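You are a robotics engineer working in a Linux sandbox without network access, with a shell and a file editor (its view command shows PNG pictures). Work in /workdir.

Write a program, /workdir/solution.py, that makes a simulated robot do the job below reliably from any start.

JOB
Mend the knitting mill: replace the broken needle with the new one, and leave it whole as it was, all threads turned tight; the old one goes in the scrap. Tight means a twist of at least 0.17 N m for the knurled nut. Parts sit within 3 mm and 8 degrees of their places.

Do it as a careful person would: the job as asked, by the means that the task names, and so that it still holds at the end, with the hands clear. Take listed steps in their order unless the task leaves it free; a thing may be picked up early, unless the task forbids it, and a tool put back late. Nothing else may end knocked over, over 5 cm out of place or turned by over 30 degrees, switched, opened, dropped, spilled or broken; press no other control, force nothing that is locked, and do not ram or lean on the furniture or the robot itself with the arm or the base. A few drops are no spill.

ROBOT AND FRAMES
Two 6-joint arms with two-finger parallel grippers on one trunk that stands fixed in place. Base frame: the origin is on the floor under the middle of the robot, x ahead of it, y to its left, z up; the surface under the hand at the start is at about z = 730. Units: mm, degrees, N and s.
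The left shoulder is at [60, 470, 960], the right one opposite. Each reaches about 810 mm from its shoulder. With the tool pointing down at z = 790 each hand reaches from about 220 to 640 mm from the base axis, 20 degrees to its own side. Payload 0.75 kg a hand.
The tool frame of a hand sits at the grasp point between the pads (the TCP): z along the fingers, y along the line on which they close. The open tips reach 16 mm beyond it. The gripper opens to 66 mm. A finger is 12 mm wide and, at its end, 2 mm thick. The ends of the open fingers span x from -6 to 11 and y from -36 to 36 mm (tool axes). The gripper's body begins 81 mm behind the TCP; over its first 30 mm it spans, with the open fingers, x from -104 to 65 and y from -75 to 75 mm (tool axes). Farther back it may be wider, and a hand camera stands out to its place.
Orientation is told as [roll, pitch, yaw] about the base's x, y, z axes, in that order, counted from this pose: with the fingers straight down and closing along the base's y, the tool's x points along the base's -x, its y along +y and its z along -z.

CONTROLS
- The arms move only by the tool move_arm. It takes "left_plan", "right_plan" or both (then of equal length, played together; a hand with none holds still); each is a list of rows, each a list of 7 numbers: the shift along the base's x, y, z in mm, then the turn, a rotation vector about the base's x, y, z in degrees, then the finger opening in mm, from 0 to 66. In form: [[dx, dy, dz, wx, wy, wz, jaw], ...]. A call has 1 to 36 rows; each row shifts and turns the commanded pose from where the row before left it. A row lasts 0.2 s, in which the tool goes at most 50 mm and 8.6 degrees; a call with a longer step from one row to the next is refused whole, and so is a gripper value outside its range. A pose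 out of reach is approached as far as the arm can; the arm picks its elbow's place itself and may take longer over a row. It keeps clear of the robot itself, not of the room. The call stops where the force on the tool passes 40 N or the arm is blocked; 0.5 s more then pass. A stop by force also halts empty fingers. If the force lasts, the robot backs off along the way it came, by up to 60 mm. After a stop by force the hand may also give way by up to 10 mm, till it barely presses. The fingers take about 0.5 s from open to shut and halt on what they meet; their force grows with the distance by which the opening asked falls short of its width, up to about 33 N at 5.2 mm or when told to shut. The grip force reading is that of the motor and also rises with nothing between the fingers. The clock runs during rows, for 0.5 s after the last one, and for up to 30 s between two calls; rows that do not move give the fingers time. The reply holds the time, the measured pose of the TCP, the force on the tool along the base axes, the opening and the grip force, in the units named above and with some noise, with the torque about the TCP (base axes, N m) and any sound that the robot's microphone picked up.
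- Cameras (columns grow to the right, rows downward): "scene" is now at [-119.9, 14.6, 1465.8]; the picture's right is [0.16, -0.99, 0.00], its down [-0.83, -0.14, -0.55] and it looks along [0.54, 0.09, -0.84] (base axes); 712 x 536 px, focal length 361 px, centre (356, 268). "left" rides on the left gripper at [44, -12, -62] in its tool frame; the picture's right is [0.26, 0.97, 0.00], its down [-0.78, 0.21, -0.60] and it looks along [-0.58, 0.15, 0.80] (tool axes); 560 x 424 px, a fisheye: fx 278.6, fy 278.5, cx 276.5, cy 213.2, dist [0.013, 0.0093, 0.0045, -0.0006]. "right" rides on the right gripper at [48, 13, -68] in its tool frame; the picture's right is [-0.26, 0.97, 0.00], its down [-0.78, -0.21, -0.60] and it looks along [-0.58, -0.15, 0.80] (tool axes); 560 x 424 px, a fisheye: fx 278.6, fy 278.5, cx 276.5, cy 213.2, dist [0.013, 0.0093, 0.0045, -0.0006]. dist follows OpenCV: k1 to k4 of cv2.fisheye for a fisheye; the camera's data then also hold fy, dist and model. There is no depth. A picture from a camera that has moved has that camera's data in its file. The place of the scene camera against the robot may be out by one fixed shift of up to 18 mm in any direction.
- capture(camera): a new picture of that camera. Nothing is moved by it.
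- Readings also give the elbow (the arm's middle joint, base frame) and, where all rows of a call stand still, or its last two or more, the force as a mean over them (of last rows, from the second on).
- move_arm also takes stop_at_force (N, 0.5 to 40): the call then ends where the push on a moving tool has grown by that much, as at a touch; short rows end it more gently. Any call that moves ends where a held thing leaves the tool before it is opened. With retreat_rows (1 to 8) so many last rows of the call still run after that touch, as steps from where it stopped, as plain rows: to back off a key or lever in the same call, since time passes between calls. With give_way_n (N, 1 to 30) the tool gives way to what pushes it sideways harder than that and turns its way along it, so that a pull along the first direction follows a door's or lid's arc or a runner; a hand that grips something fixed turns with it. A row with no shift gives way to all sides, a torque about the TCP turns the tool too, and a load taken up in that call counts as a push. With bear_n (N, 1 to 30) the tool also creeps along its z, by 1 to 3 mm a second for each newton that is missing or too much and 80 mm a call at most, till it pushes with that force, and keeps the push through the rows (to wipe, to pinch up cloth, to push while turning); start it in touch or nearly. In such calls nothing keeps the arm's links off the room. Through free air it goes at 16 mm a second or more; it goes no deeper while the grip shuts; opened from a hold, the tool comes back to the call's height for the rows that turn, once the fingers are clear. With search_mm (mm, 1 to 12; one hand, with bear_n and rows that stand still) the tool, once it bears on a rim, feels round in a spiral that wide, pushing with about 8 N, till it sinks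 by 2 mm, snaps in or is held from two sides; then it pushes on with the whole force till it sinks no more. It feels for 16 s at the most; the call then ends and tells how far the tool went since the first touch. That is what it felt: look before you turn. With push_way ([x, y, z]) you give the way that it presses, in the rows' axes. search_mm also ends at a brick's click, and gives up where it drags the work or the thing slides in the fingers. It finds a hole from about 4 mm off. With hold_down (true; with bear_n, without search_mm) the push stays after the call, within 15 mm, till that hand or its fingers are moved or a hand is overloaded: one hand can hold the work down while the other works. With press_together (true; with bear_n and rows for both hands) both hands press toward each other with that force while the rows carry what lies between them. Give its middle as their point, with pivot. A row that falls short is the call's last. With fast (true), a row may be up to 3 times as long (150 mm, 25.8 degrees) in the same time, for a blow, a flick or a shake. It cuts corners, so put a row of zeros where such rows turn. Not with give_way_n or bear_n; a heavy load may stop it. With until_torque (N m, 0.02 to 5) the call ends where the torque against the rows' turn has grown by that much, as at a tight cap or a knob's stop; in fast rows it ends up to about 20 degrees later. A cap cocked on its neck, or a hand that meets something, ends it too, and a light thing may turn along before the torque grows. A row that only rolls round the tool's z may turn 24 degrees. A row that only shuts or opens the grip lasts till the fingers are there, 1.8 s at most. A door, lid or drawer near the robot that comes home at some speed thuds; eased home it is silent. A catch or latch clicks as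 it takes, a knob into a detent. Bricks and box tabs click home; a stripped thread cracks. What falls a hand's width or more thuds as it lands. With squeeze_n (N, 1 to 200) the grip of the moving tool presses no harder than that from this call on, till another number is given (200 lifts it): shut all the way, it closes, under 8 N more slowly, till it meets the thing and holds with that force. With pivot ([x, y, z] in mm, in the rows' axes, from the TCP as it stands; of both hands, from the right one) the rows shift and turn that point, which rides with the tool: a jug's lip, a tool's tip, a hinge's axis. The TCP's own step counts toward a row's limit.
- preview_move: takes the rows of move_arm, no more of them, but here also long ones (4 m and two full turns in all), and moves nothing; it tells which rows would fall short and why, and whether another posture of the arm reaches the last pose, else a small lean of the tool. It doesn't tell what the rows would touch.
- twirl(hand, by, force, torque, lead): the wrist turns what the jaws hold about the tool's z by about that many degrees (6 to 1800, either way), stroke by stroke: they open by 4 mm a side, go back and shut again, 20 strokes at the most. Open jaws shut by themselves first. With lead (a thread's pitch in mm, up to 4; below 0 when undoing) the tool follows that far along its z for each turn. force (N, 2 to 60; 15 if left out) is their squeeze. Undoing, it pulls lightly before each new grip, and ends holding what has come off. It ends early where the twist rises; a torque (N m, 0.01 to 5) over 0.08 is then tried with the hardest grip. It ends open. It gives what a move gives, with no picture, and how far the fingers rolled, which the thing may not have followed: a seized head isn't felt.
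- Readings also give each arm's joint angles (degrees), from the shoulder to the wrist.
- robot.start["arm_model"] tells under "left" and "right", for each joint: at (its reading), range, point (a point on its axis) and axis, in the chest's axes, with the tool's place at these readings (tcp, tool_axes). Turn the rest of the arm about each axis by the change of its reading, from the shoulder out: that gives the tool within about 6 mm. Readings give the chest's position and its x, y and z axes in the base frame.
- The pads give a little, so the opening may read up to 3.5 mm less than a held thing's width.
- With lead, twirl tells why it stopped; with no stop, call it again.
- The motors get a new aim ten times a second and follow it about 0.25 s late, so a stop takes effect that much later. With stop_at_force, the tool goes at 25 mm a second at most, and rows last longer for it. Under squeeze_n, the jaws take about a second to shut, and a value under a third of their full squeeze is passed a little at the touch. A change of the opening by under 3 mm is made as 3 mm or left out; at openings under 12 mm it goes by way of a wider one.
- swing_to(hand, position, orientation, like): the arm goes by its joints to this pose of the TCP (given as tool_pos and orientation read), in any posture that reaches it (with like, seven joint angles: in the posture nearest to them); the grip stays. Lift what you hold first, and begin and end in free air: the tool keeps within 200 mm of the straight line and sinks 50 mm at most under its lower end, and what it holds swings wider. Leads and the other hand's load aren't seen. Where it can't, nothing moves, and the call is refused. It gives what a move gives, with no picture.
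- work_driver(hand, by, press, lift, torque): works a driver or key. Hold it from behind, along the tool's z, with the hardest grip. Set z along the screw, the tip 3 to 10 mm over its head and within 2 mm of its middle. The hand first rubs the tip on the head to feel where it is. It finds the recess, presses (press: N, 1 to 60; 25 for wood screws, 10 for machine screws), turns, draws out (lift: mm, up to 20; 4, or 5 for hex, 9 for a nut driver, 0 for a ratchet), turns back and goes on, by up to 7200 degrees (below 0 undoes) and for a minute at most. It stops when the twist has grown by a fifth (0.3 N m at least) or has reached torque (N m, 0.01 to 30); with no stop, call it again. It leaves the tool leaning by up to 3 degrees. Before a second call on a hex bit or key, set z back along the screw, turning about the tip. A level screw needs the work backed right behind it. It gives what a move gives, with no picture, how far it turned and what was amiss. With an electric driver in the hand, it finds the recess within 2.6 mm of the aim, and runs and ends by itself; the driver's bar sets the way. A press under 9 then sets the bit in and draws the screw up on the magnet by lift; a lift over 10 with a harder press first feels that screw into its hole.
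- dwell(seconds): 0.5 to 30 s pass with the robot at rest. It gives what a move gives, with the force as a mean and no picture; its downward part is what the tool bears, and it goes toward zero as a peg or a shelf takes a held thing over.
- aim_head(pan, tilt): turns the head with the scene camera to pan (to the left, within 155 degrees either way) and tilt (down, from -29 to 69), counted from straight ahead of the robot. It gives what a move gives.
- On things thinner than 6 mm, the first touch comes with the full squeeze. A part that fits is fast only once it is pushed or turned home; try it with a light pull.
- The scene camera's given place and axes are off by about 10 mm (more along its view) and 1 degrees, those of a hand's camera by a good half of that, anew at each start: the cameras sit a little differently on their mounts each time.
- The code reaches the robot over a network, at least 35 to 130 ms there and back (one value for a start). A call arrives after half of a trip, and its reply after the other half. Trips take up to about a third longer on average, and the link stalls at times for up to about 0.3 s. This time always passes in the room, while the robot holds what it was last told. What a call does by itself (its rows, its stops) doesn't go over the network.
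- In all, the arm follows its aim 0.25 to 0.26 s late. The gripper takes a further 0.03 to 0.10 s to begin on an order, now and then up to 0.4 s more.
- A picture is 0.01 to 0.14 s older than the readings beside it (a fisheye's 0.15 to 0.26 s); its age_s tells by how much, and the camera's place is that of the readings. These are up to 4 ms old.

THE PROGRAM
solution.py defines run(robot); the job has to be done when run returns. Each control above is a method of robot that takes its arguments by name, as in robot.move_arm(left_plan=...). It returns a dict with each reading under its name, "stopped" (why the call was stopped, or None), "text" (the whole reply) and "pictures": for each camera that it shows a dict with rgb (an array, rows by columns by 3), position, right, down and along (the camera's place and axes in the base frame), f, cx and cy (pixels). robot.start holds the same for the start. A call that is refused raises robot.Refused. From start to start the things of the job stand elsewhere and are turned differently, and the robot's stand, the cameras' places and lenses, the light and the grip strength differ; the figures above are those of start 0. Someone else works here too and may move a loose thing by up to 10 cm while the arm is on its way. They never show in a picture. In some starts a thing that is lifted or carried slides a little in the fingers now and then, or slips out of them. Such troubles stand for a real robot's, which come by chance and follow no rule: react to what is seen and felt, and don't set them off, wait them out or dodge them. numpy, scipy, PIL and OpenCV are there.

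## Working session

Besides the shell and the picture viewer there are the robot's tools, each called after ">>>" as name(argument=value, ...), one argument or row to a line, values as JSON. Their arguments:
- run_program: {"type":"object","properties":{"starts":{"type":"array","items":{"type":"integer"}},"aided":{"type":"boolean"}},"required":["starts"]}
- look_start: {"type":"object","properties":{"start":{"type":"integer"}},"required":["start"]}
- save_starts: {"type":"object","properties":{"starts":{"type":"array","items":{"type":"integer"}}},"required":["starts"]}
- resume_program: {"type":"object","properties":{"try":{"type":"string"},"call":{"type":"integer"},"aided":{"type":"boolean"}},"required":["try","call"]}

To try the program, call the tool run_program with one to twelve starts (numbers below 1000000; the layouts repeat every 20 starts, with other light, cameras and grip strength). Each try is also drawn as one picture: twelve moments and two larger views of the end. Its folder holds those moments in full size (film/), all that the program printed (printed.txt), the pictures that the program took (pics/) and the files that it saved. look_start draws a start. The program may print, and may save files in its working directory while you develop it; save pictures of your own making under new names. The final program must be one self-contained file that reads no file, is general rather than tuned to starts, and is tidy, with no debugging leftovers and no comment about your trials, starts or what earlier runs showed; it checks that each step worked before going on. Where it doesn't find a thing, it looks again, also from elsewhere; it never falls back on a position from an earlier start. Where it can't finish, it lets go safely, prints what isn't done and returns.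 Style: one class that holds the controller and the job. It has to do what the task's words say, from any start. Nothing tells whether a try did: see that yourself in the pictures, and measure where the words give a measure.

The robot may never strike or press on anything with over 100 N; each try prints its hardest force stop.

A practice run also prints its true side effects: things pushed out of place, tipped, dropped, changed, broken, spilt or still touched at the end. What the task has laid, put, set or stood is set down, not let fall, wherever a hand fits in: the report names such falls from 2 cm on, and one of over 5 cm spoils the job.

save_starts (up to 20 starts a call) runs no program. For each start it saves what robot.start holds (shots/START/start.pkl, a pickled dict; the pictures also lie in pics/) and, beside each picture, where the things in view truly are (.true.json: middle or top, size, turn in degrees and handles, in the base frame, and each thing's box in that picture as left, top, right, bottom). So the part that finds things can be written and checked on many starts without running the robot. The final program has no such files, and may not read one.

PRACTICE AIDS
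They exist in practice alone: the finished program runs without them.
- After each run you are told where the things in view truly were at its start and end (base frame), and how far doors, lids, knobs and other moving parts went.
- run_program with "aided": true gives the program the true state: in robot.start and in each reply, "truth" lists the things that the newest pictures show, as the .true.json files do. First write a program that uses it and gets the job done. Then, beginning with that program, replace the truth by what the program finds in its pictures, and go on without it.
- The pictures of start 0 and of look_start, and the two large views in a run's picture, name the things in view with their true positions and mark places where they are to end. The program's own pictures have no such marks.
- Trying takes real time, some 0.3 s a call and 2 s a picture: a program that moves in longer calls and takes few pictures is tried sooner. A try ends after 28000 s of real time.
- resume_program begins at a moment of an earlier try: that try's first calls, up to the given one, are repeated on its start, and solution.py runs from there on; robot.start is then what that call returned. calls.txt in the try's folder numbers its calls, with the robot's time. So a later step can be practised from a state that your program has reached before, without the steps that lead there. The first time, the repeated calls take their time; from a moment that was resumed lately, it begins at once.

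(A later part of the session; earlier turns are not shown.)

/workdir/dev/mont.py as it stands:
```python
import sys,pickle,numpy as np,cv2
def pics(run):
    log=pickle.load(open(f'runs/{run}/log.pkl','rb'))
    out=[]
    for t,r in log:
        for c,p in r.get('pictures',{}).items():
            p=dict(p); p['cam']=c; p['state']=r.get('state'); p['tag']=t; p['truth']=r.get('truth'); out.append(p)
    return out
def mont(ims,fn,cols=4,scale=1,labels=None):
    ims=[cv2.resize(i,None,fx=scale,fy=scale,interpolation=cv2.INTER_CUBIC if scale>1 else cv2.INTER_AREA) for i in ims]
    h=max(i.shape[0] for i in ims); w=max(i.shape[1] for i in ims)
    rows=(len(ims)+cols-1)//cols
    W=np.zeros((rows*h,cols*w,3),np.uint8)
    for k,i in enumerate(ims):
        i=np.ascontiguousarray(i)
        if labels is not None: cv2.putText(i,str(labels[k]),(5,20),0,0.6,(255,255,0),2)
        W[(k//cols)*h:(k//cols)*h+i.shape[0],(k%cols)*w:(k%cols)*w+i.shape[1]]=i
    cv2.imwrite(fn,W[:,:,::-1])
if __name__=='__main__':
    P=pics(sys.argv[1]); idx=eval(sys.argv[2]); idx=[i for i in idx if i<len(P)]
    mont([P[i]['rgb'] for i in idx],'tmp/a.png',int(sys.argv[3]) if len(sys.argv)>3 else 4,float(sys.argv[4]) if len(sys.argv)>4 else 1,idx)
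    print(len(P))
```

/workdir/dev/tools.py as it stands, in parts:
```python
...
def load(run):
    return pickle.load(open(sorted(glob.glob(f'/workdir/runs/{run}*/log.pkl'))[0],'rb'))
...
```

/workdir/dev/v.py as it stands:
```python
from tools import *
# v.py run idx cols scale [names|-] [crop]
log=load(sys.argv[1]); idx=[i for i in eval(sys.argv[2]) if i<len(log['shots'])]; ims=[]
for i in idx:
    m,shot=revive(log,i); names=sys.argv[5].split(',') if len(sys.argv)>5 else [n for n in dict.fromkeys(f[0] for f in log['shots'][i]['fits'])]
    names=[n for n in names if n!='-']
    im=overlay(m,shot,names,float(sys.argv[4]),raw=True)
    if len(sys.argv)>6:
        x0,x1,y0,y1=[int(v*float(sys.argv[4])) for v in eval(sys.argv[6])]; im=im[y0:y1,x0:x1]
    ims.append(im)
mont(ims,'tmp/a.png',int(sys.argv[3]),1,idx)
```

```bash
cd /workdir && tail -n +15 runs/010_start0/notes.txt | cut -c1-190
```

```text
 19   43 pic 7 left mill True 0.74 0.72 [ 0.4 -3.1 -0.1 -0.4  0.1  0.1]
 28   51 pre left [-1.6 -1.1  1.5  0.1 -0.   0. ] F [-0.6, 1.5, -7.1] o 34.0 0.1 e [ 0.01 -1.4  -1.76 -0.39  0.96  0.6 ]
 29   55 shut left [-1.3 -1.   1.5  0.1  0.1 -0.1] F [2.7, -5.0, -0.7] o 14.8 32.6 e [-0.07 -1.41 -1.69 -0.22  0.92  0.33]
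 30   60 lift left [-1.1  0.8 -3.8  0.4  0.4  0.2] F [-1.3, 4.5, -6.6] o 14.8 32.9 e [-0.06 -1.79 -1.82 -0.21  0.93  0.69]
 31   64 lift left [-1.9  1.5 -7.8  0.7  0.5  0.3] F [-1.4, 1.9, -13.8] o 14.8 33.2 e [-0.   -2.16 -1.86 -0.29  0.86  0.88]
 32   69 lift left [ -1.9   1.6 -12.6   0.7   0.6   0.3] F [5.1, -10.7, -13.8] o 14.8 33.5 e [ 0.24 -2.51 -2.16 -0.3   1.45  1.02]
 33   74 lift left [ -3.3   2.4 -15.5   0.9   1.1   0.4] F [1.3, -3.2, -16.0] o 14.8 32.6 e [ 0.27 -2.68 -2.33 -0.06  1.38  1.1 ]
 34   79 lift left [ -4.1   2.6 -16.6   1.3   1.5   0.4] F [-0.6, -1.7, -18.1] o 14.8 33.4 e [ 0.26 -2.93 -1.94  0.47  0.75  0.76]
 35   84 lift left [ -4.6   2.4 -20.4   1.5   1.6   0.3] F [2.4, -8.7, -17.6] o 14.8 32.6 e [ 0.36 -3.25 -2.1   0.3   1.05  0.87]
 36   88 lift left [ -4.9   2.3 -22.8   1.8   1.7   0.3] F [1.1, -5.1, -19.8] o 14.8 32.7 e [ 0.38 -3.61 -1.88  0.35  0.85  0.82]
 37   92 lift left [ -4.8   2.8 -26.2   2.1   2.    0.3] F [12.1, -23.7, -16.7] o 14.8 32.8 e [ 0.3  -3.93 -1.87  0.51  0.85  0.76]
 38   94 pic 8 left mill False 0.09 0.09 [ 0.  0. -0.  0.  0. -0.]
 38   95 pic 8 left guide True 0.48 0.57 [-0.1 -0.1  0.2  0.  -2.9  0.2]
 40  104 lift left [ -5.4   2.9 -29.1   1.8   2.1   0.6] F [4.3, -11.2, -21.3] o 15.2 32.7 e [ 0.28 -3.83 -2.67  0.42  1.58  1.26]
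 42  127   ! move_arm ['t: 85.8', 'stops so far: 1, the hardest at 40 N', 'stopped in row 5 (left hand): the force on the tool passed its limit at 40 N (the readings are from after the stop)
 43  132   ! move_arm ['t: 87.3', 'stops so far: 2, the hardest at 40 N', 'stopped in row 5 (left hand): the force on the tool passed its limit at 40 N (the readings are from after the stop)
 44  137   ! move_arm ['t: 88.8', 'stops so far: 3, the hardest at 42 N', 'stopped in row 5 (left hand): the force on the tool passed its limit at 42 N (the readings are from after the stop)
 45  142   ! move_arm ['t: 90.3', 'stops so far: 4, the hardest at 42 N', 'stopped in row 5 (left hand): the force on the tool passed its limit at 41 N (the readings are from after the stop)
 47  153   ! move_arm ['t: 93.3', 'stops so far: 5, the hardest at 49 N', 'stopped in row 4 (left hand): the force on the tool passed its limit at 49 N (the readings are from after the stop)
 48  157   ! move_arm ['t: 94.7', 'stops so far: 6, the hardest at 49 N', 'stopped in row 4 (left hand): the force on the tool passed its limit at 48 N (the readings are from after the stop)
 48  157 down 6 left [ 23.8 -20.3  46.8  -4.6  -5.6   0.7] F [-0.8, 0.5, 1.0] o 16.3 32.5 e [0. 0. 0. 0. 0. 0.]
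 49  161   ! move_arm ['t: 95.9', 'stops so far: 7, the hardest at 50 N', 'stopped in row 4 (left hand): the force on the tool passed its limit at 50 N (the readings are from after the stop)
 49  161 down 3 left [ 24.2 -20.2  46.4  -5.1  -5.8   1.3] F [-1.4, 1.5, 1.0] o 16.3 32.7 e [0. 0. 0. 0. 0. 0.]
 50  165   ! move_arm ['t: 97.2', 'stops so far: 8, the hardest at 50 N', 'stopped in row 4 (left hand): the force on the tool passed its limit at 50 N (the readings are from after the stop)
 50  165 down 0 left [ 25.2 -20.3  45.8  -5.4  -6.1   1.7] F [-1.2, 0.6, 1.6] o 16.3 33.0 e [0. 0. 0. 0. 0. 0.]
 51  170   ! move_arm ['t: 98.5', 'stops so far: 9, the hardest at 50 N', 'stopped in row 4 (left hand): the force on the tool passed its limit at 48 N (the readings are from after the stop)
 51  170 down -3 left [ 26.6 -21.7  40.9  -4.6  -6.5  -0.4] F [0.5, -0.4, -0.6] o 16.3 32.9 e [0. 0. 0. 0. 0. 0.]
 52  175   ! move_arm ['t: 99.8', 'stops so far: 10, the hardest at 58 N', 'stopped in row 3 (left hand): the force on the tool passed its limit at 58 N (the readings are from after the stop
 52  175 down -5 left [ 26.4 -21.7  41.1  -4.3  -6.6  -0.4] F [-3.0, -3.0, 5.9] o 16.3 33.0 e [0. 0. 0. 0. 0. 0.]
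 55  185 pic 10 left guide False 0.0 -0.01 [ 0. -0.  0. -0.  0.  0.]
 55  185 == mark guide t 103.1
 58  195 pic 11 left mill False 0.0 -0.0 [ 0. -0. -0. -0.  0.  0.]
 62  199 pre left [-0.1  0.2  0.4 -0.2 -0.2  0.2] F [1.7, -1.0, 5.7] o 40.3 0.0 e [-0.34  0.61  0.05  0.04  0.01 -0.1 ]
 63  200 shut left [-0.6  0.5 -1.2  0.  -0.1  0.2] F [-3.0, 2.8, 2.4] o 0.0 24.1 e [-0.29  0.41  0.03 -0.02  0.01 -0.03]
 65  202   ! twirl ['t: 117.9', 'stops so far: 10, the hardest at 58 N', 'fingers rolled: 0.0', 'strokes: 0', 'stopped: the jaws are shut, and hold nothing']
 65  202 twirl 0.0 0 left [ -0.6  94.4 108.8   0.   -0.1   0.2] F [-2.9, 2.8, 1.4] o 0.0 24.7 e [-0.29  0.41  0.03 -0.02  0.01 -0.03]
 67  204 lift left [-1.5 -0.  -8.5  0.5  0.4  0.1] F [-0.1, -0.4, -8.9] o 0.0 24.0 e [-0.19 -2.47 -0.82  0.07  0.88  0.1 ]
 68  205 lift left [ -0.7   0.3 -10.    0.4   0.4  -0.2] F [0.1, -1.1, -7.6] o 0.0 24.5 e [ 0.01 -2.58 -0.95  0.21  1.13  0.02]
 69  206 lift left [ -1.3   1.2 -11.3   0.7   0.6  -0.1] F [1.1, -0.8, -8.6] o 0.0 24.7 e [-0.01 -2.62 -1.16  0.24  1.08 -0.31]
 71  212   ! move_arm ['t: 124.8', 'stops so far: 11, the hardest at 58 N', 'stopped in row 10 (left hand): the force on the tool passed its limit at 55 N (the readings are from after the st
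 71  212 Traceback (most recent call last):
  File "solution.py", line 925, in run
    try: script(m)
         ~~~~~~^^^
  File "solution.py", line 967, in script
    down(m,h,n,P,40); m.withdraw(h); m.mark(n)
    ~~~~^^^^^^^^^^^^
  File "solution.py", line 942, in down
    T=P@inv(m.things[n].T); m.travel(h,raised(T,40)); m.reach(h,raised(T,12),1.5)
                            ~~~~~~~~^^^^^^^^^^^^^^^^
  File "solution.py", line 791, in travel
    raise Trouble(f"the {hand} arm was stopped on its way")
<run_path>.Trouble: the left arm was stopped on its way
```

```bash
cd /workdir && python dev/v.py 010 "[7,8,9]" 3 1 - && python - <<'EOF'
import sys; sys.path.insert(0,'/workdir/dev')
from tools import *
log=load('010')
for i in (7,8,9):
    print([(t['name'],t['centre'],t['tilt'],t['foot_top_z']) for t in log['shots'][i]['truth'] if t['name']!='needle'])
print(log['calls'][41][3]['text'][:900])
EOF
```

```text
[('knitting mill', [319.0, 18.0, 779.0], 0, [730.0, 829.0]), ('needle ring', [315.0, 19.0, 828.0], 0, [814.0, 842.0]), ('yarn guide', [397.0, 12.0, 825.0], 0, [794.0, 856.0]), ('knurled nut', [323.0, 112.0, 830.0], 0, [820.0, 841.0])]
[('knitting mill', [319.0, 20.0, 785.0], 5, [726.0, 844.0]), ('needle ring', [311.0, 21.0, 833.0], 5, [811.0, 854.0]), ('yarn guide', [393.0, 14.0, 837.0], 5, [804.0, 870.0]), ('knurled nut', [319.0, 114.0, 836.0], 5, [824.0, 847.0])]
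[('knitting mill', [319.0, 20.0, 785.0], 5, [726.0, 844.0]), ('needle ring', [311.0, 21.0, 833.0], 5, [811.0, 854.0]), ('yarn guide', [393.0, 14.0, 837.0], 5, [804.0, 870.0]), ('knurled nut', [319.0, 114.0, 835.0], 5, [824.0, 847.0])]
t: 85.8
left_tool_pos: [359.5, 285.3, 836.6]
left_orientation: [-8.7, -25.7, 7.6]
left_contact_force: [-0.1, -0.4, -0.3]
left_mean force: [7.22, -13.55, 37.32]
left_moment: [0.23, -0.38, 0.25]
left_opening: 17.0
left_finger_force: 33.1
left_joint angles: [38.2, 5.3, 0.0, 137.5, -43.0, 17.2, 83.0]
left_elbow: [127.9, 415.9, 1253.1]
right_tool_pos: [292.8, -404.8, 1016.1]
right_orientation: [-2.0, -2.5, 16.4]
right_contact_force: [-1.2, -0.4, -1.3]
right_mean force: [10.03, 4.57, 5.29]
right_moment: [0.19, -0.27, 0.04]
right_opening: 50.0
right_finger_force: 0.0
right_joint angles: [17.3, -23.2, 0.0, 121.6, -2.0, 79.3, 1.3]
right_elbow: [-1.0, -489.0, 1258.9]
left joints allow a turn about the tool's z of: [260.0, -90.0]
chest position: [-0.1, -0.2, 960.0]
chest axes: [[1.0, 0.0, 0.0001], [0.0, 1.0, 0.0001], [-0.0001, -0.0001, 1.0]]
head pan, tilt: [0.1, 53.9]
stops so far: 1, the hardest 
```

View /workdir/tmp/a.png

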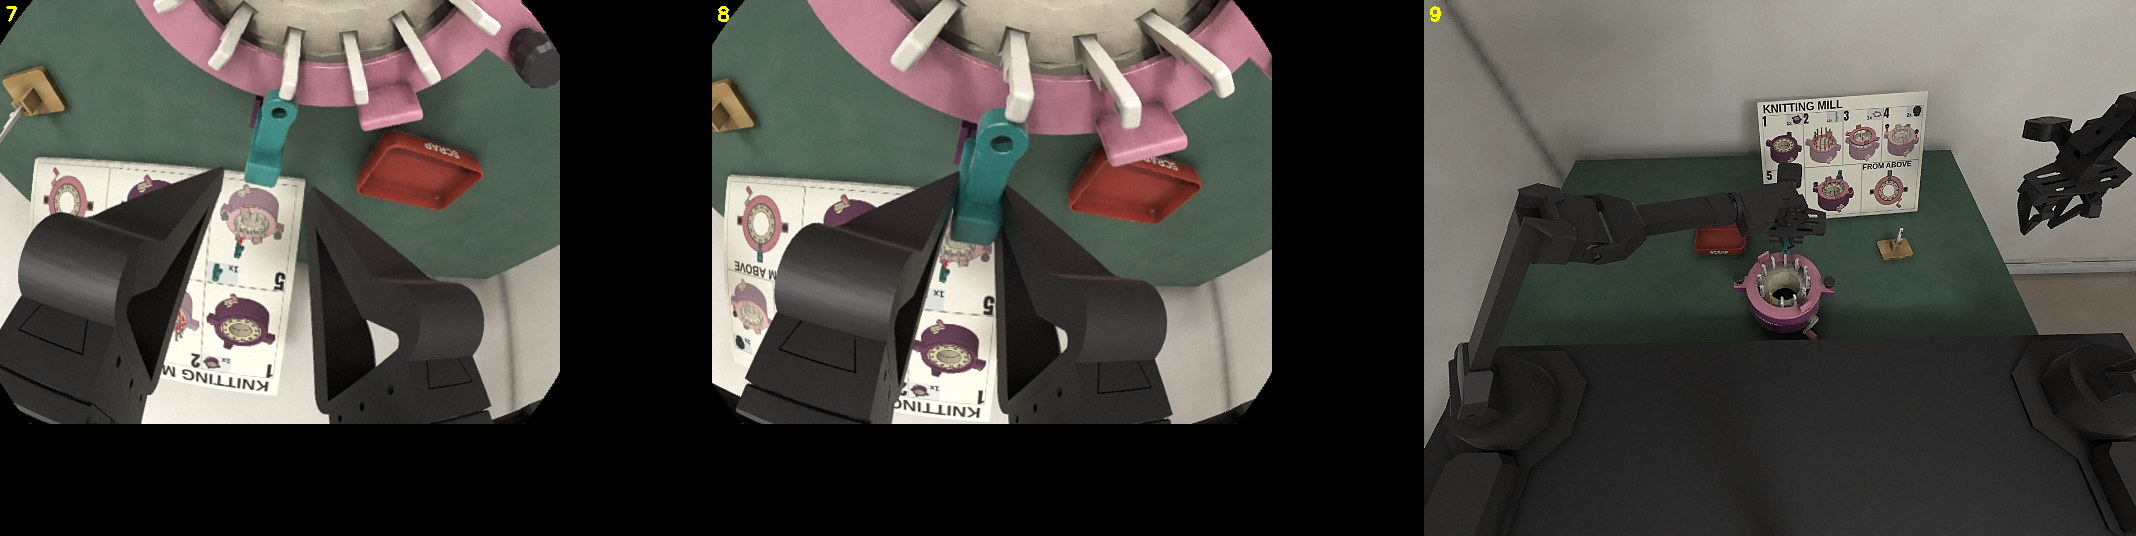

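```bash
cd /workdir && wc -l src/*.py dev/*.py && cat src/a_geo.py
```

```text
  232 src/a_geo.py
   91 src/b_parts.py
  165 src/c_vis.py
  212 src/d_core.py
  112 src/e_move.py
   50 src/f_job.py
   42 dev/ba.py
   56 dev/base.py
   21 dev/ex.py
   23 dev/id2.py
   30 dev/id3.py
   14 dev/id4.py
   11 dev/id5.py
   11 dev/id6.py
   13 dev/ident.py
   16 dev/lay.py
   39 dev/model.py
   22 dev/mont.py
   17 dev/plot.py
    9 dev/s1.py
   40 dev/s2.py
    9 dev/t1.py
   16 dev/t10.py
    9 dev/t11.py
   17 dev/t2.py
   32 dev/t3.py
   24 dev/t4.py
   14 dev/t5.py
   12 dev/t6.py
   23 dev/t7.py
   28 dev/tools.py
   11 dev/v.py
  215 dev/vis.py
   65 dev/wrap.py
 1701 total
"""Mend the knitting mill: strip it down to the needles, swap the broken one and build it up again.

Lengths are in mm and angles in degrees. A pose is a 4 x 4 matrix. The shapes of the parts are fitted to the
edges in the pictures, and a Kalman filter turns these fits into the true poses of the arms and the parts.
"""
from types import SimpleNamespace as Record

import cv2
import numpy as np
from scipy import ndimage
from scipy.spatial import ConvexHull
from scipy.spatial.transform import Rotation

HANDS = ("left", "right")
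TABLE_Z = 730.0
UP = np.array([0.0, 0.0, 1.0])


# Poses

def turn(axis, angle):
    """Pose that turns about the x, y or z axis."""
    i = "xyz".index(axis)
    j, k = (i + 1) % 3, (i + 2) % 3
    T = np.eye(4)
    T[j, j] = T[k, k] = np.cos(np.radians(angle))
    T[k, j] = np.sin(np.radians(angle))
    T[j, k] = -T[k, j]
    return T


def pose(position, rotation=None):
    T = np.eye(4)
    T[:3, 3] = position
    if rotation is not None:
        T[:3, :3] = rotation
    return T


def flat(x, y, z, yaw=0.0):
    return pose((x, y, z)) @ turn("z", yaw)


def heading(T):
    return np.degrees(np.arctan2(T[1, 0], T[0, 0]))


def inv(T):
    return pose(-T[:3, :3].T @ T[:3, 3], T[:3, :3].T)


def put(T, points):
    return np.asarray(points, float) @ T[:3, :3].T + T[:3, 3]


def twist(d):
    """Pose, or stack of poses, from shifts and rotation vectors."""
    d = np.asarray(d, float)
    T = np.tile(np.eye(4), (*d.shape[:-1], 1, 1))
    T[..., :3, 3] = d[..., :3]
    T[..., :3, :3] = Rotation.from_rotvec(d[..., 3:], degrees=True).as_matrix()
    return T


def untwist(T):
    return np.r_[T[:3, 3], Rotation.from_matrix(T[:3, :3]).as_rotvec(degrees=True)]


def gap(A, B):
    """Shift and turn, in the base's axes, that lead from pose A to pose B."""
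    return untwist(pose(B[:3, 3] - A[:3, 3], B[:3, :3] @ A[:3, :3].T))


def moved(T, d):
    """Pose T shifted and turned by d in the base's axes."""
    return pose(T[:3, 3] + d[:3], twist(d)[:3, :3] @ T[:3, :3])


def raised(T, height):
    return pose((0, 0, height)) @ T


def norm(v):
    return np.linalg.norm(v, axis=-1)


def unit(v):
    return v / np.maximum(norm(v), 1e-9)[..., None]


# Arms: joints are waist, shoulder, elbow, forearm roll, wrist pitch and wrist roll

SHOULDER = {"left": np.array([60.0, 470.0, 960.0]), "right": np.array([60.0, -470.0, 960.0])}
UPPER_ARM, FOREARM, WRIST, CRANK = 305.94, 300.0, 199.7, 11.31
JOINT_LOW = np.array([-170, -60, 24, -150, 8, -170])
JOINT_HIGH = np.array([170, 66, 150, 150, 122, 170])
STIFFNESS = np.array([0.75, 2.1, 1.8, 0.175, 0.65, 0.175])    # N m a degree
PLAY = np.array([0.15, 1.0, 0.4, 0.08, 0.2, 0.18])            # half the dead band that friction makes
DOWN = turn("y", 180)


def forward(hand, q):
    T = pose(SHOULDER[hand]) @ turn("z", q[0]) @ turn("y", q[1] + CRANK) @ pose((0, 0, UPPER_ARM))
    T = T @ turn("y", q[2] - CRANK) @ pose((0, 0, FOREARM))
    return T @ turn("z", q[3]) @ turn("y", q[4]) @ turn("z", q[5]) @ pose((0, 0, WRIST))


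def inverse(hand, T):
    """Joint angles for a pose of the tool; the arm is stretched towards one that is too far."""
    w = T[:3, 3] - WRIST * T[:3, 2] - SHOULDER[hand]
    bend = np.arccos(np.clip((w @ w - UPPER_ARM ** 2 - FOREARM ** 2) / (2 * UPPER_ARM * FOREARM), -1, 1))
    lean = np.arctan2(norm(w[:2]), w[2]) - np.arctan2(FOREARM * np.sin(bend), UPPER_ARM + FOREARM * np.cos(bend))
    waist, lean, bend = np.degrees([np.arctan2(w[1], w[0]), lean, bend])
    R = inv(turn("z", waist) @ turn("y", lean + bend)) @ T
    wrist = np.degrees([np.arctan2(R[1, 2], R[0, 2]), np.arccos(np.clip(R[2, 2], -1, 1)), np.arctan2(R[2, 1], -R[2, 0])])
    return np.r_[waist, lean - CRANK, bend + CRANK, wrist]


def leeway(q):
    """Degrees to the nearest joint limit."""
    return min((q - JOINT_LOW).min(), (JOINT_HIGH - q).min())


def jacobian(hand, q, point):
    """Motion of a point of the tool, and turn of the tool, for one degree of each joint."""
    T = forward(hand, q) @ pose(point)
    return np.array([gap(T, forward(hand, q + d) @ pose(point)) for d in 0.01 * np.eye(6)]).T / 0.01


# Shapes: lists of convex solids and upright tubes

GREEN, PINK, PURPLE, TEAL, CREAM, WHITE, ORANGE, BLACK, WOOD, RED, STEEL, FINGER = range(12)


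def hull(colour, corners, edges=None):
    """Convex solid; edges lists the corner pairs that show in pictures, all of them by default."""
    V = np.asarray(corners, float)
    planes = ConvexHull(V).equations
    planes = planes[np.unique(planes.round(5), axis=0, return_index=True)[1]]
    if edges is None:
        on = np.abs(V @ planes[:, :3].T + planes[:, 3]) < 1e-3
        edges = [(i, j) for i in range(len(V)) for j in range(i) if (on[i] & on[j]).sum() >= 2]
    centre = (V.min(0) + V.max(0)) / 2
    return Record(colour=colour, planes=planes, corners=V, lines=V[np.array(edges, int).reshape(-1, 2)],
                  centre=centre, radius=norm(V - centre).max())


def prism(colour, outline, z0, z1, T=np.eye(4), edges=None):
    return hull(colour, put(T, [(x, y, z) for z in (z0, z1) for x, y in outline]), edges)


def box(colour, x0, x1, half_width, z0, z1, T=np.eye(4), edges=None):
    return prism(colour, [(x0, -half_width), (x1, -half_width), (x1, half_width), (x0, half_width)], z0, z1, T, edges)


def tube(colour, x, y, r0, r1, z0, z1, shows=True):
    a = np.linspace(0, 2 * np.pi, 97 if r1 > 30 else 33)
    rims = np.array([np.c_[x + r * np.cos(a), y + r * np.sin(a), 0 * a + z] for r in (r0, r1) if r for z in (z0, z1)])
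    lines = np.stack([rims[:, :-1], rims[:, 1:]], 2).reshape(-1, 2, 3)
    return Record(colour=colour, planes=None, r0=r0, r1=r1, z0=z0, z1=z1, corners=lines[::2, 0],
                  lines=lines if shows else lines[:0], centre=np.array([x, y, (z0 + z1) / 2]),
                  radius=np.hypot(r1, (z1 - z0) / 2))


def along(lines, counts):
    """Points spread over line segments, about so many on each, and their tangents."""
    ends = np.cumsum(counts)
    at = np.arange(0.5, ends[-1])
    i = np.searchsorted(ends, at)
    span = lines[i, 1] - lines[i, 0]
    return lines[i, 1] - span * ((ends[i] - at) / counts[i])[:, None], unit(span)


def skin(solids):
    """Points along the edges of the solids."""
    lines = np.concatenate([s.lines for s in solids])
    return np.concatenate([along(lines, norm(lines[:, 1] - lines[:, 0]) / 4)[0]] + [s.corners for s in solids])


def distance(solids, points, least):
    """About how far the nearest of the points is from the solids, if under least; below zero inside."""
    for s in solids:
        P = points[norm(points - s.centre) - s.radius < least]
        if not len(P):
            continue
        if s.planes is not None:
            least = min(least, (P @ s.planes[:, :3].T + s.planes[:, 3]).max(1).min())
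        else:
            r = norm(P[:, :2] - s.centre[:2])
            least = min(least, np.max([r - s.r1, (s.r0 or -99) - r, s.z0 - P[:, 2], P[:, 2] - s.z1], 0).min())
    return least


def strike(s, origin, rays):
    """Distance and normal where rays meet a solid."""
    with np.errstate(all="ignore"):
        if s.planes is not None:
            slope = rays @ s.planes[:, :3].T
            t = -(s.planes[:, :3] @ origin + s.planes[:, 3]) / slope
            entries = np.where(slope < 0, t, -np.inf)
            enter, leave = entries.max(1), np.where(slope > 0, t, np.inf).min(1)
            return np.where((0 < enter) & (enter < leave), enter, np.inf), s.planes[entries.argmax(1), :3]
        q = origin - s.centre * [1, 1, 0]
        a, b, c = norm(rays[:, :2]) ** 2, rays[:, :2] @ q[:2], q[:2] @ q[:2]
        t = np.c_[(-b - np.sqrt(b * b - a * (c - s.r1 ** 2))) / a, (-b + np.sqrt(b * b - a * (c - s.r0 ** 2))) / a,
                  (s.z0 - q[2]) / rays[:, 2], (s.z1 - q[2]) / rays[:, 2]]
        P = q + t[..., None] * rays[:, None]
        r, z = norm(P[..., :2]), P[..., 2]
        t = np.where((t > 0) & (r > s.r0 - 1e-4) & (r < s.r1 + 1e-4) & (z > s.z0 - 1e-4) & (z < s.z1 + 1e-4), t, np.inf)
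        i, k = np.arange(len(rays)), t.argmin(1)
        normal = np.where((k < 2)[:, None], unit(P[i, k] * [1, 1, 0]), UP) * np.array([1, -1, -1, 1])[k, None]
        return t[i, k], normal


def cast(scene, rays):
    """Depth, colour, normal and scene index of what the rays meet; a scene lists solids with their pose."""
    depth, colour = np.full(len(rays), np.inf), np.full(len(rays), GREEN)
    normal, owner = np.zeros((len(rays), 3)), np.full(len(rays), len(scene))
    for index, (solids, T) in enumerate(scene):
        origin, local = inv(T)[:3, 3], rays @ T[:3, :3]
        for s in solids:
            v = s.centre - origin
            beyond = v @ v - s.radius ** 2
            i = np.flatnonzero(local @ v > (np.sqrt(beyond) if beyond > 0 else -np.inf))
            if len(i):
                t, n = strike(s, origin, local[i])
                nearer = t < depth[i]
                i = i[nearer]
                depth[i], colour[i], normal[i], owner[i] = t[nearer], s.colour, n[nearer] @ T[:3, :3].T, index
    return depth, colour, normal, owner
```

```bash
cd /workdir && cat src/b_parts.py src/c_vis.py
```

```text
def needle_shape(colour):
    """Origin at the foot of the shank, x towards the butt."""
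    solids = [box(colour, -4, 4, 2.5, 0, 52.4), box(colour, -4, -0.7, 2.5, 52.4, 72), box(colour, 4, 12, 2.5, 26, 32)]
    return solids + ([box(colour, -0.7, 3.7, 2.5, 64, 72)] if colour == WHITE else [])


def mill_shape(empty_slot=None):
    """Origin on the table under the middle of the ring, x towards the yarn guide."""
    solids = [tube(PURPLE, 0, 0, 63, 80, 9, 84), tube(CREAM, 0, 0, 33, 57, 10, 76, False),
              box(PURPLE, 87.3, 109, 10.6, 58, 84)]
    for side in (-1, 1):
        solids += [box(PURPLE, 75, 106, 13, 64, 84, turn("z", 90 * side)), tube(STEEL, 0, 94 * side, 0, 3, 84, 99, False)]
    return solids + [hull(WHITE, put(slot_pose(k), s.corners)) for k in range(12) if k != empty_slot
                     for s in needle_shape(WHITE)]


def ring_shape():
    lugs = [box(PINK, 75, 106, 13, 0, 6, turn("z", a)) for a in (90, 270)]
    tabs = [box(PINK, 71.5, 76.6, 13.5, 6, 28, turn("z", a)) for a in (40, 220)]
    return [tube(PINK, 0, 0, 56.3, 80, 0, 6)] + lugs + tabs


def nut_shape():
    return [tube(BLACK, 0, 0, 0, 11.5, 11.5, 19.5), tube(BLACK, 0, 0, 0, 7.5, 0, 11.5)]


def guide_shape():
    return [box(TEAL, -7.5, 7.5, 7.5, 0, 62), box(TEAL, -34, -7.5, 5.7, 47, 54), tube(TEAL, -34, 0, 3, 6.9, 47, 54)]


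def rounded(half_length, half_width, radius):
    corner = [(half_length - radius + radius * np.cos(a), half_width - radius + radius * np.sin(a))
              for a in np.radians([0, 30, 60, 90])]
    return [(sx * x, sy * y) for sx, sy in ((1, 1), (-1, 1), (-1, -1), (1, -1)) for x, y in corner[::sx * sy]]


def plate(colour, outline, z0, z1):
    n = len(outline)
    return prism(colour, outline, z0, z1, edges=[(k + i, k + (i + 1) % n) for k in (0, n) for i in range(n)])


def stand_shape():
    return [plate(WOOD, rounded(35, 25, 6), 0, 8), box(WOOD, -10, 10, 8.5, 8, 28)]


def tray_shape():
    return [plate(RED, rounded(62, 41, 8), 0, 22)]


def finger_shape(opening):
    solids = []
    for side in (-1, 1):
        blade = [(8.4, 0, 16), (8.4, 1.84, 16), (-1.45, -0.08, 15.8), (-26.9, 7.06, -54), (18.4, 6.28, -38),
                 (18.9, 26, -38), (-23.9, 22, -54), (-0.95, 2.84, 14.8)]
        knuckle = [(x, y, z) for y in (6.5, 27.5) for x, z in
                   ((19.8, -38), (24.8, -43), (26.3, -50), (25.3, -56), (19.8, -60), (-27.2, -58), (-27.2, -53))]
        root = [(x, y, z) for x in (-18, 20) for y in (7, 28) for z in (-95, -58)]
        for corners, edges in ((blade, [(0, 2), (2, 3), (1, 5), (0, 4)]), (knuckle, []), (root, [])):
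            solids.append(hull(FINGER, (np.array(corners) + [0, opening / 2, 0]) * [1, side, 1], edges))
    return solids


def palm_shape():
    return [box(FINGER, -104, 65, 75, -200, -81), box(FINGER, 35, 70, 38, -100, -55)]


def slot_pose(k):
    return turn("z", 30 * k) @ pose((50, 0, 50))


HOME = {"ring": pose((0, 0, 84)), "left nut": pose((0, 94, 90)), "right nut": pose((0, -94, 90)),
        "guide": pose((97.8, 0, 64))}
IN_STAND = pose((0, 0, 8))


def make_things():
    """Each thing with its shape, its ways to rest on the table and the turn after which it looks the same."""
    def thing(shape, rests=(np.eye(4),), period=360):
        return Record(shape=shape, rests=rests, period=period, parent=None, T=None)

    lying = [pose((0, 0, 2.5)) @ turn("x", a) for a in (90, -90)]
    return {"mill": thing(mill_shape()), "stand": thing(stand_shape()), "tray": thing(tray_shape(), period=180),
            "ring": thing(ring_shape(), period=180), "guide": thing(guide_shape()),
            "left nut": thing(nut_shape(), period=30), "right nut": thing(nut_shape(), period=30),
            "old needle": thing(needle_shape(ORANGE), lying), "new needle": thing(needle_shape(WHITE), lying)}


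FIT_NOISE = np.array([0.15, 0.15, 0.15, 0.1, 0.1, 0.1])
GOOD_FIT = 0.45


# Pictures

def tones(rgb):
    """Brightness, redness and blueness, all logarithmic."""
    x = np.log(np.asarray(rgb, np.float32) + 20)
    return np.stack([x.mean(-1), x[..., 0] - x[..., 1], x[..., 2] - x[..., 1]], -1)


TABLE_RGB = np.array([75, 104, 86])
TONE = tones([TABLE_RGB, (190, 125, 150), (90, 35, 85), (45, 125, 125), (160, 155, 135), (205, 202, 195),
              (190, 135, 45), (55, 55, 57), (190, 150, 90), (130, 45, 40), (150, 150, 150), (58, 57, 57)])
SPREAD = np.float32([(.6, .13, .11), (.45, .14, .12), (.6, .25, .25), (.5, .25, .13), (.55, .09, .11), (.45, .09, .1),
                     (.5, .17, .3), (.5, .09, .09), (.45, .13, .2), (.5, .25, .17), (.7, .09, .09), (.55, .09, .09)])


def likeness(tone, colour):
    return np.exp(-0.5 * (((tone - TONE[colour]) / SPREAD[colour]) ** 2).sum(-1))


def project(lens, P):
    if "dist" in lens:
        r = np.maximum(norm(P[..., :2]), 1e-6)
        a = np.arctan2(r, P[..., 2])
        scale = a * np.polyval([*lens["dist"][::-1], 1], a * a) / r
    else:
        scale = 1 / np.maximum(P[..., 2], 1e-6)
    return P[..., :2] * scale[..., None] * [lens["f"], lens.get("fy", lens["f"])] + [lens["cx"], lens["cy"]]


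def rays_through(lens, pixels):
    xy = (pixels - [lens["cx"], lens["cy"]]) / [lens["f"], lens.get("fy", lens["f"])]
    if "dist" not in lens:
        return unit(np.c_[xy, np.ones(len(xy))])
    a = r = norm(xy)
    for _ in range(5):
        a = r / np.polyval([*lens["dist"][::-1], 1], a * a)
    return np.c_[unit(xy) * np.sin(a)[:, None], np.cos(a)]


def in_view(shot, P):
    size = np.array(shot.rgb.shape[1::-1])
    off = np.abs(project(shot.lens, P) - size / 2)
    return (P[..., 2] > 5) & (off < size / 2 - 5).all(-1) & (norm(off) < (300 if "dist" in shot.lens else np.inf))


def sample(image, pixels):
    return cv2.remap(image, np.float32(pixels), None, cv2.INTER_LINEAR, borderMode=cv2.BORDER_REPLICATE)


def colour_map(shot, colour, blur):
    """How well each pixel matches a colour, compared with the colour that suits it best."""
    if shot.likeness is None:
        tone = tones(cv2.GaussianBlur(shot.rgb, (0, 0), 0.8))
        every = np.array([likeness(tone, c) for c in range(len(TONE))])
        shot.likeness = every / (every.max(0) + 0.05)
    return cv2.GaussianBlur(shot.likeness[colour], (0, 0), blur)


def outline(shot, own, T, others, spacing=4.0):
    """Samples of the visible edges of a thing at pose T: its points, their pixels, normals and side colours."""
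    lens, eye, lines = shot.lens, inv(T)[:3, 3], []
    for solids, inner in own:
        for s in solids:
            lines.append(put(inner, s.lines))
            if s.planes is None and len(s.lines):
                v = (put(inv(inner), eye) - s.centre)[:2]
                a = np.arctan2(v[1], v[0]) + np.array([-1, 1]) * np.arccos(min(1, s.r1 / norm(v)))
                sides = s.centre[:2] + s.r1 * np.c_[np.cos(a), np.sin(a)]
                lines.append(put(inner, [[(*xy, s.z0), (*xy, s.z1)] for xy in sides]))
    lines = np.concatenate(lines)
    P, tangent = along(lines, norm(lines[:, 1] - lines[:, 0]) / norm(lines.mean(1) - eye) * lens["f"] / spacing)
    C = put(T, P)
    far, pixels = norm(C), project(lens, C)
    tangent = project(lens, put(T, P + 0.2 * tangent)) - pixels
    keep = in_view(shot, C) & (norm(tangent) * far / lens["f"] > 0.05)
    P, far, pixels, normal = P[keep], far[keep], pixels[keep], unit(tangent[keep])[:, ::-1] * [-1, 1]
    probes = pixels + np.array([-1.3, -0.08, 0.08, 1.3])[:, None, None] * normal
    scene = [(solids, T @ inner) for solids, inner in own] + others
    depth, colour, facing, owner = [x.reshape(4, len(P), *x.shape[1:])
                                    for x in cast(scene, rays_through(lens, probes.reshape(-1, 2)))]
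    slack = 0.6 + 0.004 * far
    seen = ((np.abs(depth[1:3] - far) < slack) & (owner[1:3] < len(own))).any(0) & (depth[1:3].min(0) > far - slack)
    seen &= (colour[0] == colour[1]) & (colour[2] == colour[3])
    seen &= (colour[1] != colour[2]) | ((facing[1] * facing[2]).sum(1) < 0.7)
    seen &= ~np.isin(colour[1:3], (BLACK, FINGER)).all(0)
    return Record(points=P[seen], pixels=pixels[seen], normal=normal[seen], a=colour[1, seen], b=colour[2, seen])


def match(shot, edge, reach):
    """Offset along each sample's normal to the likeliest edge in the picture, and a weight for it."""
    t = np.arange(-reach - 2, reach + 2.01, 0.5)
    line = edge.pixels[:, None] + t[:, None] * edge.normal[:, None]
    profile = np.mean([sample(shot.rgb, line + k * edge.normal[:, None, ::-1] * [1, -1]) for k in (-1.2, 0, 1.2)], 0)
    tone, a, b = tones(profile), edge.a[:, None], edge.b[:, None]
    before, after = tone[:, :-8], tone[:, 8:]
    slope = norm(profile[:, 6:-2] + profile[:, 5:-3] - profile[:, 3:-5] - profile[:, 2:-6])
    like = np.maximum(likeness(before, a), 0.15 * (a == GREEN)) * np.maximum(likeness(after, b), 0.15 * (b == GREEN))
    right_way = (a == b) | (((after - before) * (TONE[b] - TONE[a]) * [1, 6, 6]).sum(-1) > 0)
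    peak = slope >= ndimage.maximum_filter1d(slope, 3, mode="constant", cval=np.inf)
    score = peak * right_way * np.sqrt(like) * slope ** 2 / (slope ** 2 + 45 ** 2)
    t, i = t[4:-4], np.arange(len(line))
    k = (score * np.exp(-0.5 * (t / reach) ** 2)).argmax(1).clip(1, len(t) - 2)
    lo, mid, hi = slope[i, k - 1], slope[i, k], slope[i, k + 1]
    offset = t[k] + 0.5 * np.clip(0.5 * (lo - hi) / np.minimum(lo - 2 * mid + hi, -1e-6), -1, 1)
    return offset, np.clip(2.5 * score[i, k], 0, 1) * (score[i, k] > 0.05) * np.where(edge.a == edge.b, 0.4, 1)


def refine(shot, own, T, others, prior, cov, reaches=(7, 4, 2.5, 2.5)):
    """Fit a thing's pose to the edges; share tells what part of its outline the picture confirms."""
    stiff = np.linalg.inv(cov)
    for reach in reaches:
        edge = outline(shot, own, T, others, 4.0 if reach > 3 else 3.0)
        border = edge.a != edge.b
        if border.sum() < 8:
            return Record(T=T, share=0.0, score=0.0)
        offset, weight = match(shot, edge, reach)
        goal = edge.pixels + offset[:, None] * edge.normal
        for scale in (0.6, 0.4, 0.3, 0.3):
            pixels = project(shot.lens, put(T, edge.points))
            J = np.array([((project(shot.lens, put(T @ D, edge.points)) - pixels) * edge.normal).sum(1)
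                          for D in twist(1e-3 * np.eye(6))]).T / 1e-3
            rest = ((goal - pixels) * edge.normal).sum(1)
            w = weight / (1 + (rest / (scale * reach)) ** 2) ** 2 / (0.4 * reach) ** 2
            info, pull = J.T @ (J * w[:, None]), J.T @ (w * rest)
            step = np.linalg.solve(info + stiff, pull - stiff @ untwist(inv(prior) @ T))
            T = T @ twist(step)
    good = (weight > 0.2) & (np.abs(rest) < 1)
    return Record(T=T, share=good[border].mean(), score=rate(shot, edge, T[None], 1.5)[0], info=info,
                  pull=pull - info @ step)


def rate(shot, edge, poses, width):
    """How well the colours on both sides of the edge samples agree with each of the poses; rare colours count more."""
    i = np.flatnonzero(edge.a != edge.b)
    pair = np.minimum(edge.a[i], edge.b[i]) * len(TONE) + np.maximum(edge.a[i], edge.b[i])
    i = i[np.argsort(pair, kind="stable")]
    ends = np.cumsum(np.bincount(pair)[np.sort(pair)] ** -0.5)
    i = i[np.searchsorted(ends, np.linspace(0, ends[-1], min(2 * len(i), 180)))]
    a, b, score = edge.a[i], edge.b[i], np.zeros(len(poses))
    pixels = project(shot.lens, edge.points[i] @ poses[:, :3, :3].transpose(0, 2, 1) + poses[:, None, :3, 3])
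    for colour in set(a) | set(b):
        if (colour, width) not in shot.maps:
            shot.maps[colour, width] = colour_map(shot, colour, 0.6 * width)
        image, k = shot.maps[colour, width], (a == colour) | (b == colour)
        side = np.where(a[k] == colour, -width, width)[:, None] * edge.normal[i[k]]
        contrast = sample(image, pixels[:, k] + side) - sample(image, pixels[:, k] - side)
        score += contrast.sum(1) * (0.4 if colour == GREEN else 1)
    return score / len(i)


def search(shot, own, T, others, cov, rng):
    """Narrow a cloud of poses round T down to the one whose outline suits the colours best."""
    edge = outline(shot, own, T, others)
    if (edge.a != edge.b).sum() < 8:
        return T
    cloud = rng.multivariate_normal(np.zeros(6), cov, 2500)
    best = T
    for width in (5, 4, 3, 2, 2):
        order = np.argsort(-rate(shot, edge, T @ twist(cloud), width))
        best, elite = T @ twist(cloud[order[0]]), cloud[order[:25]]
        scatter = rng.multivariate_normal(np.zeros(6), 0.6 * np.cov(elite.T) + 0.01 * cov, 700)
        cloud = np.r_[elite, elite[rng.integers(0, 10, 700)] + scatter]
    return best
```

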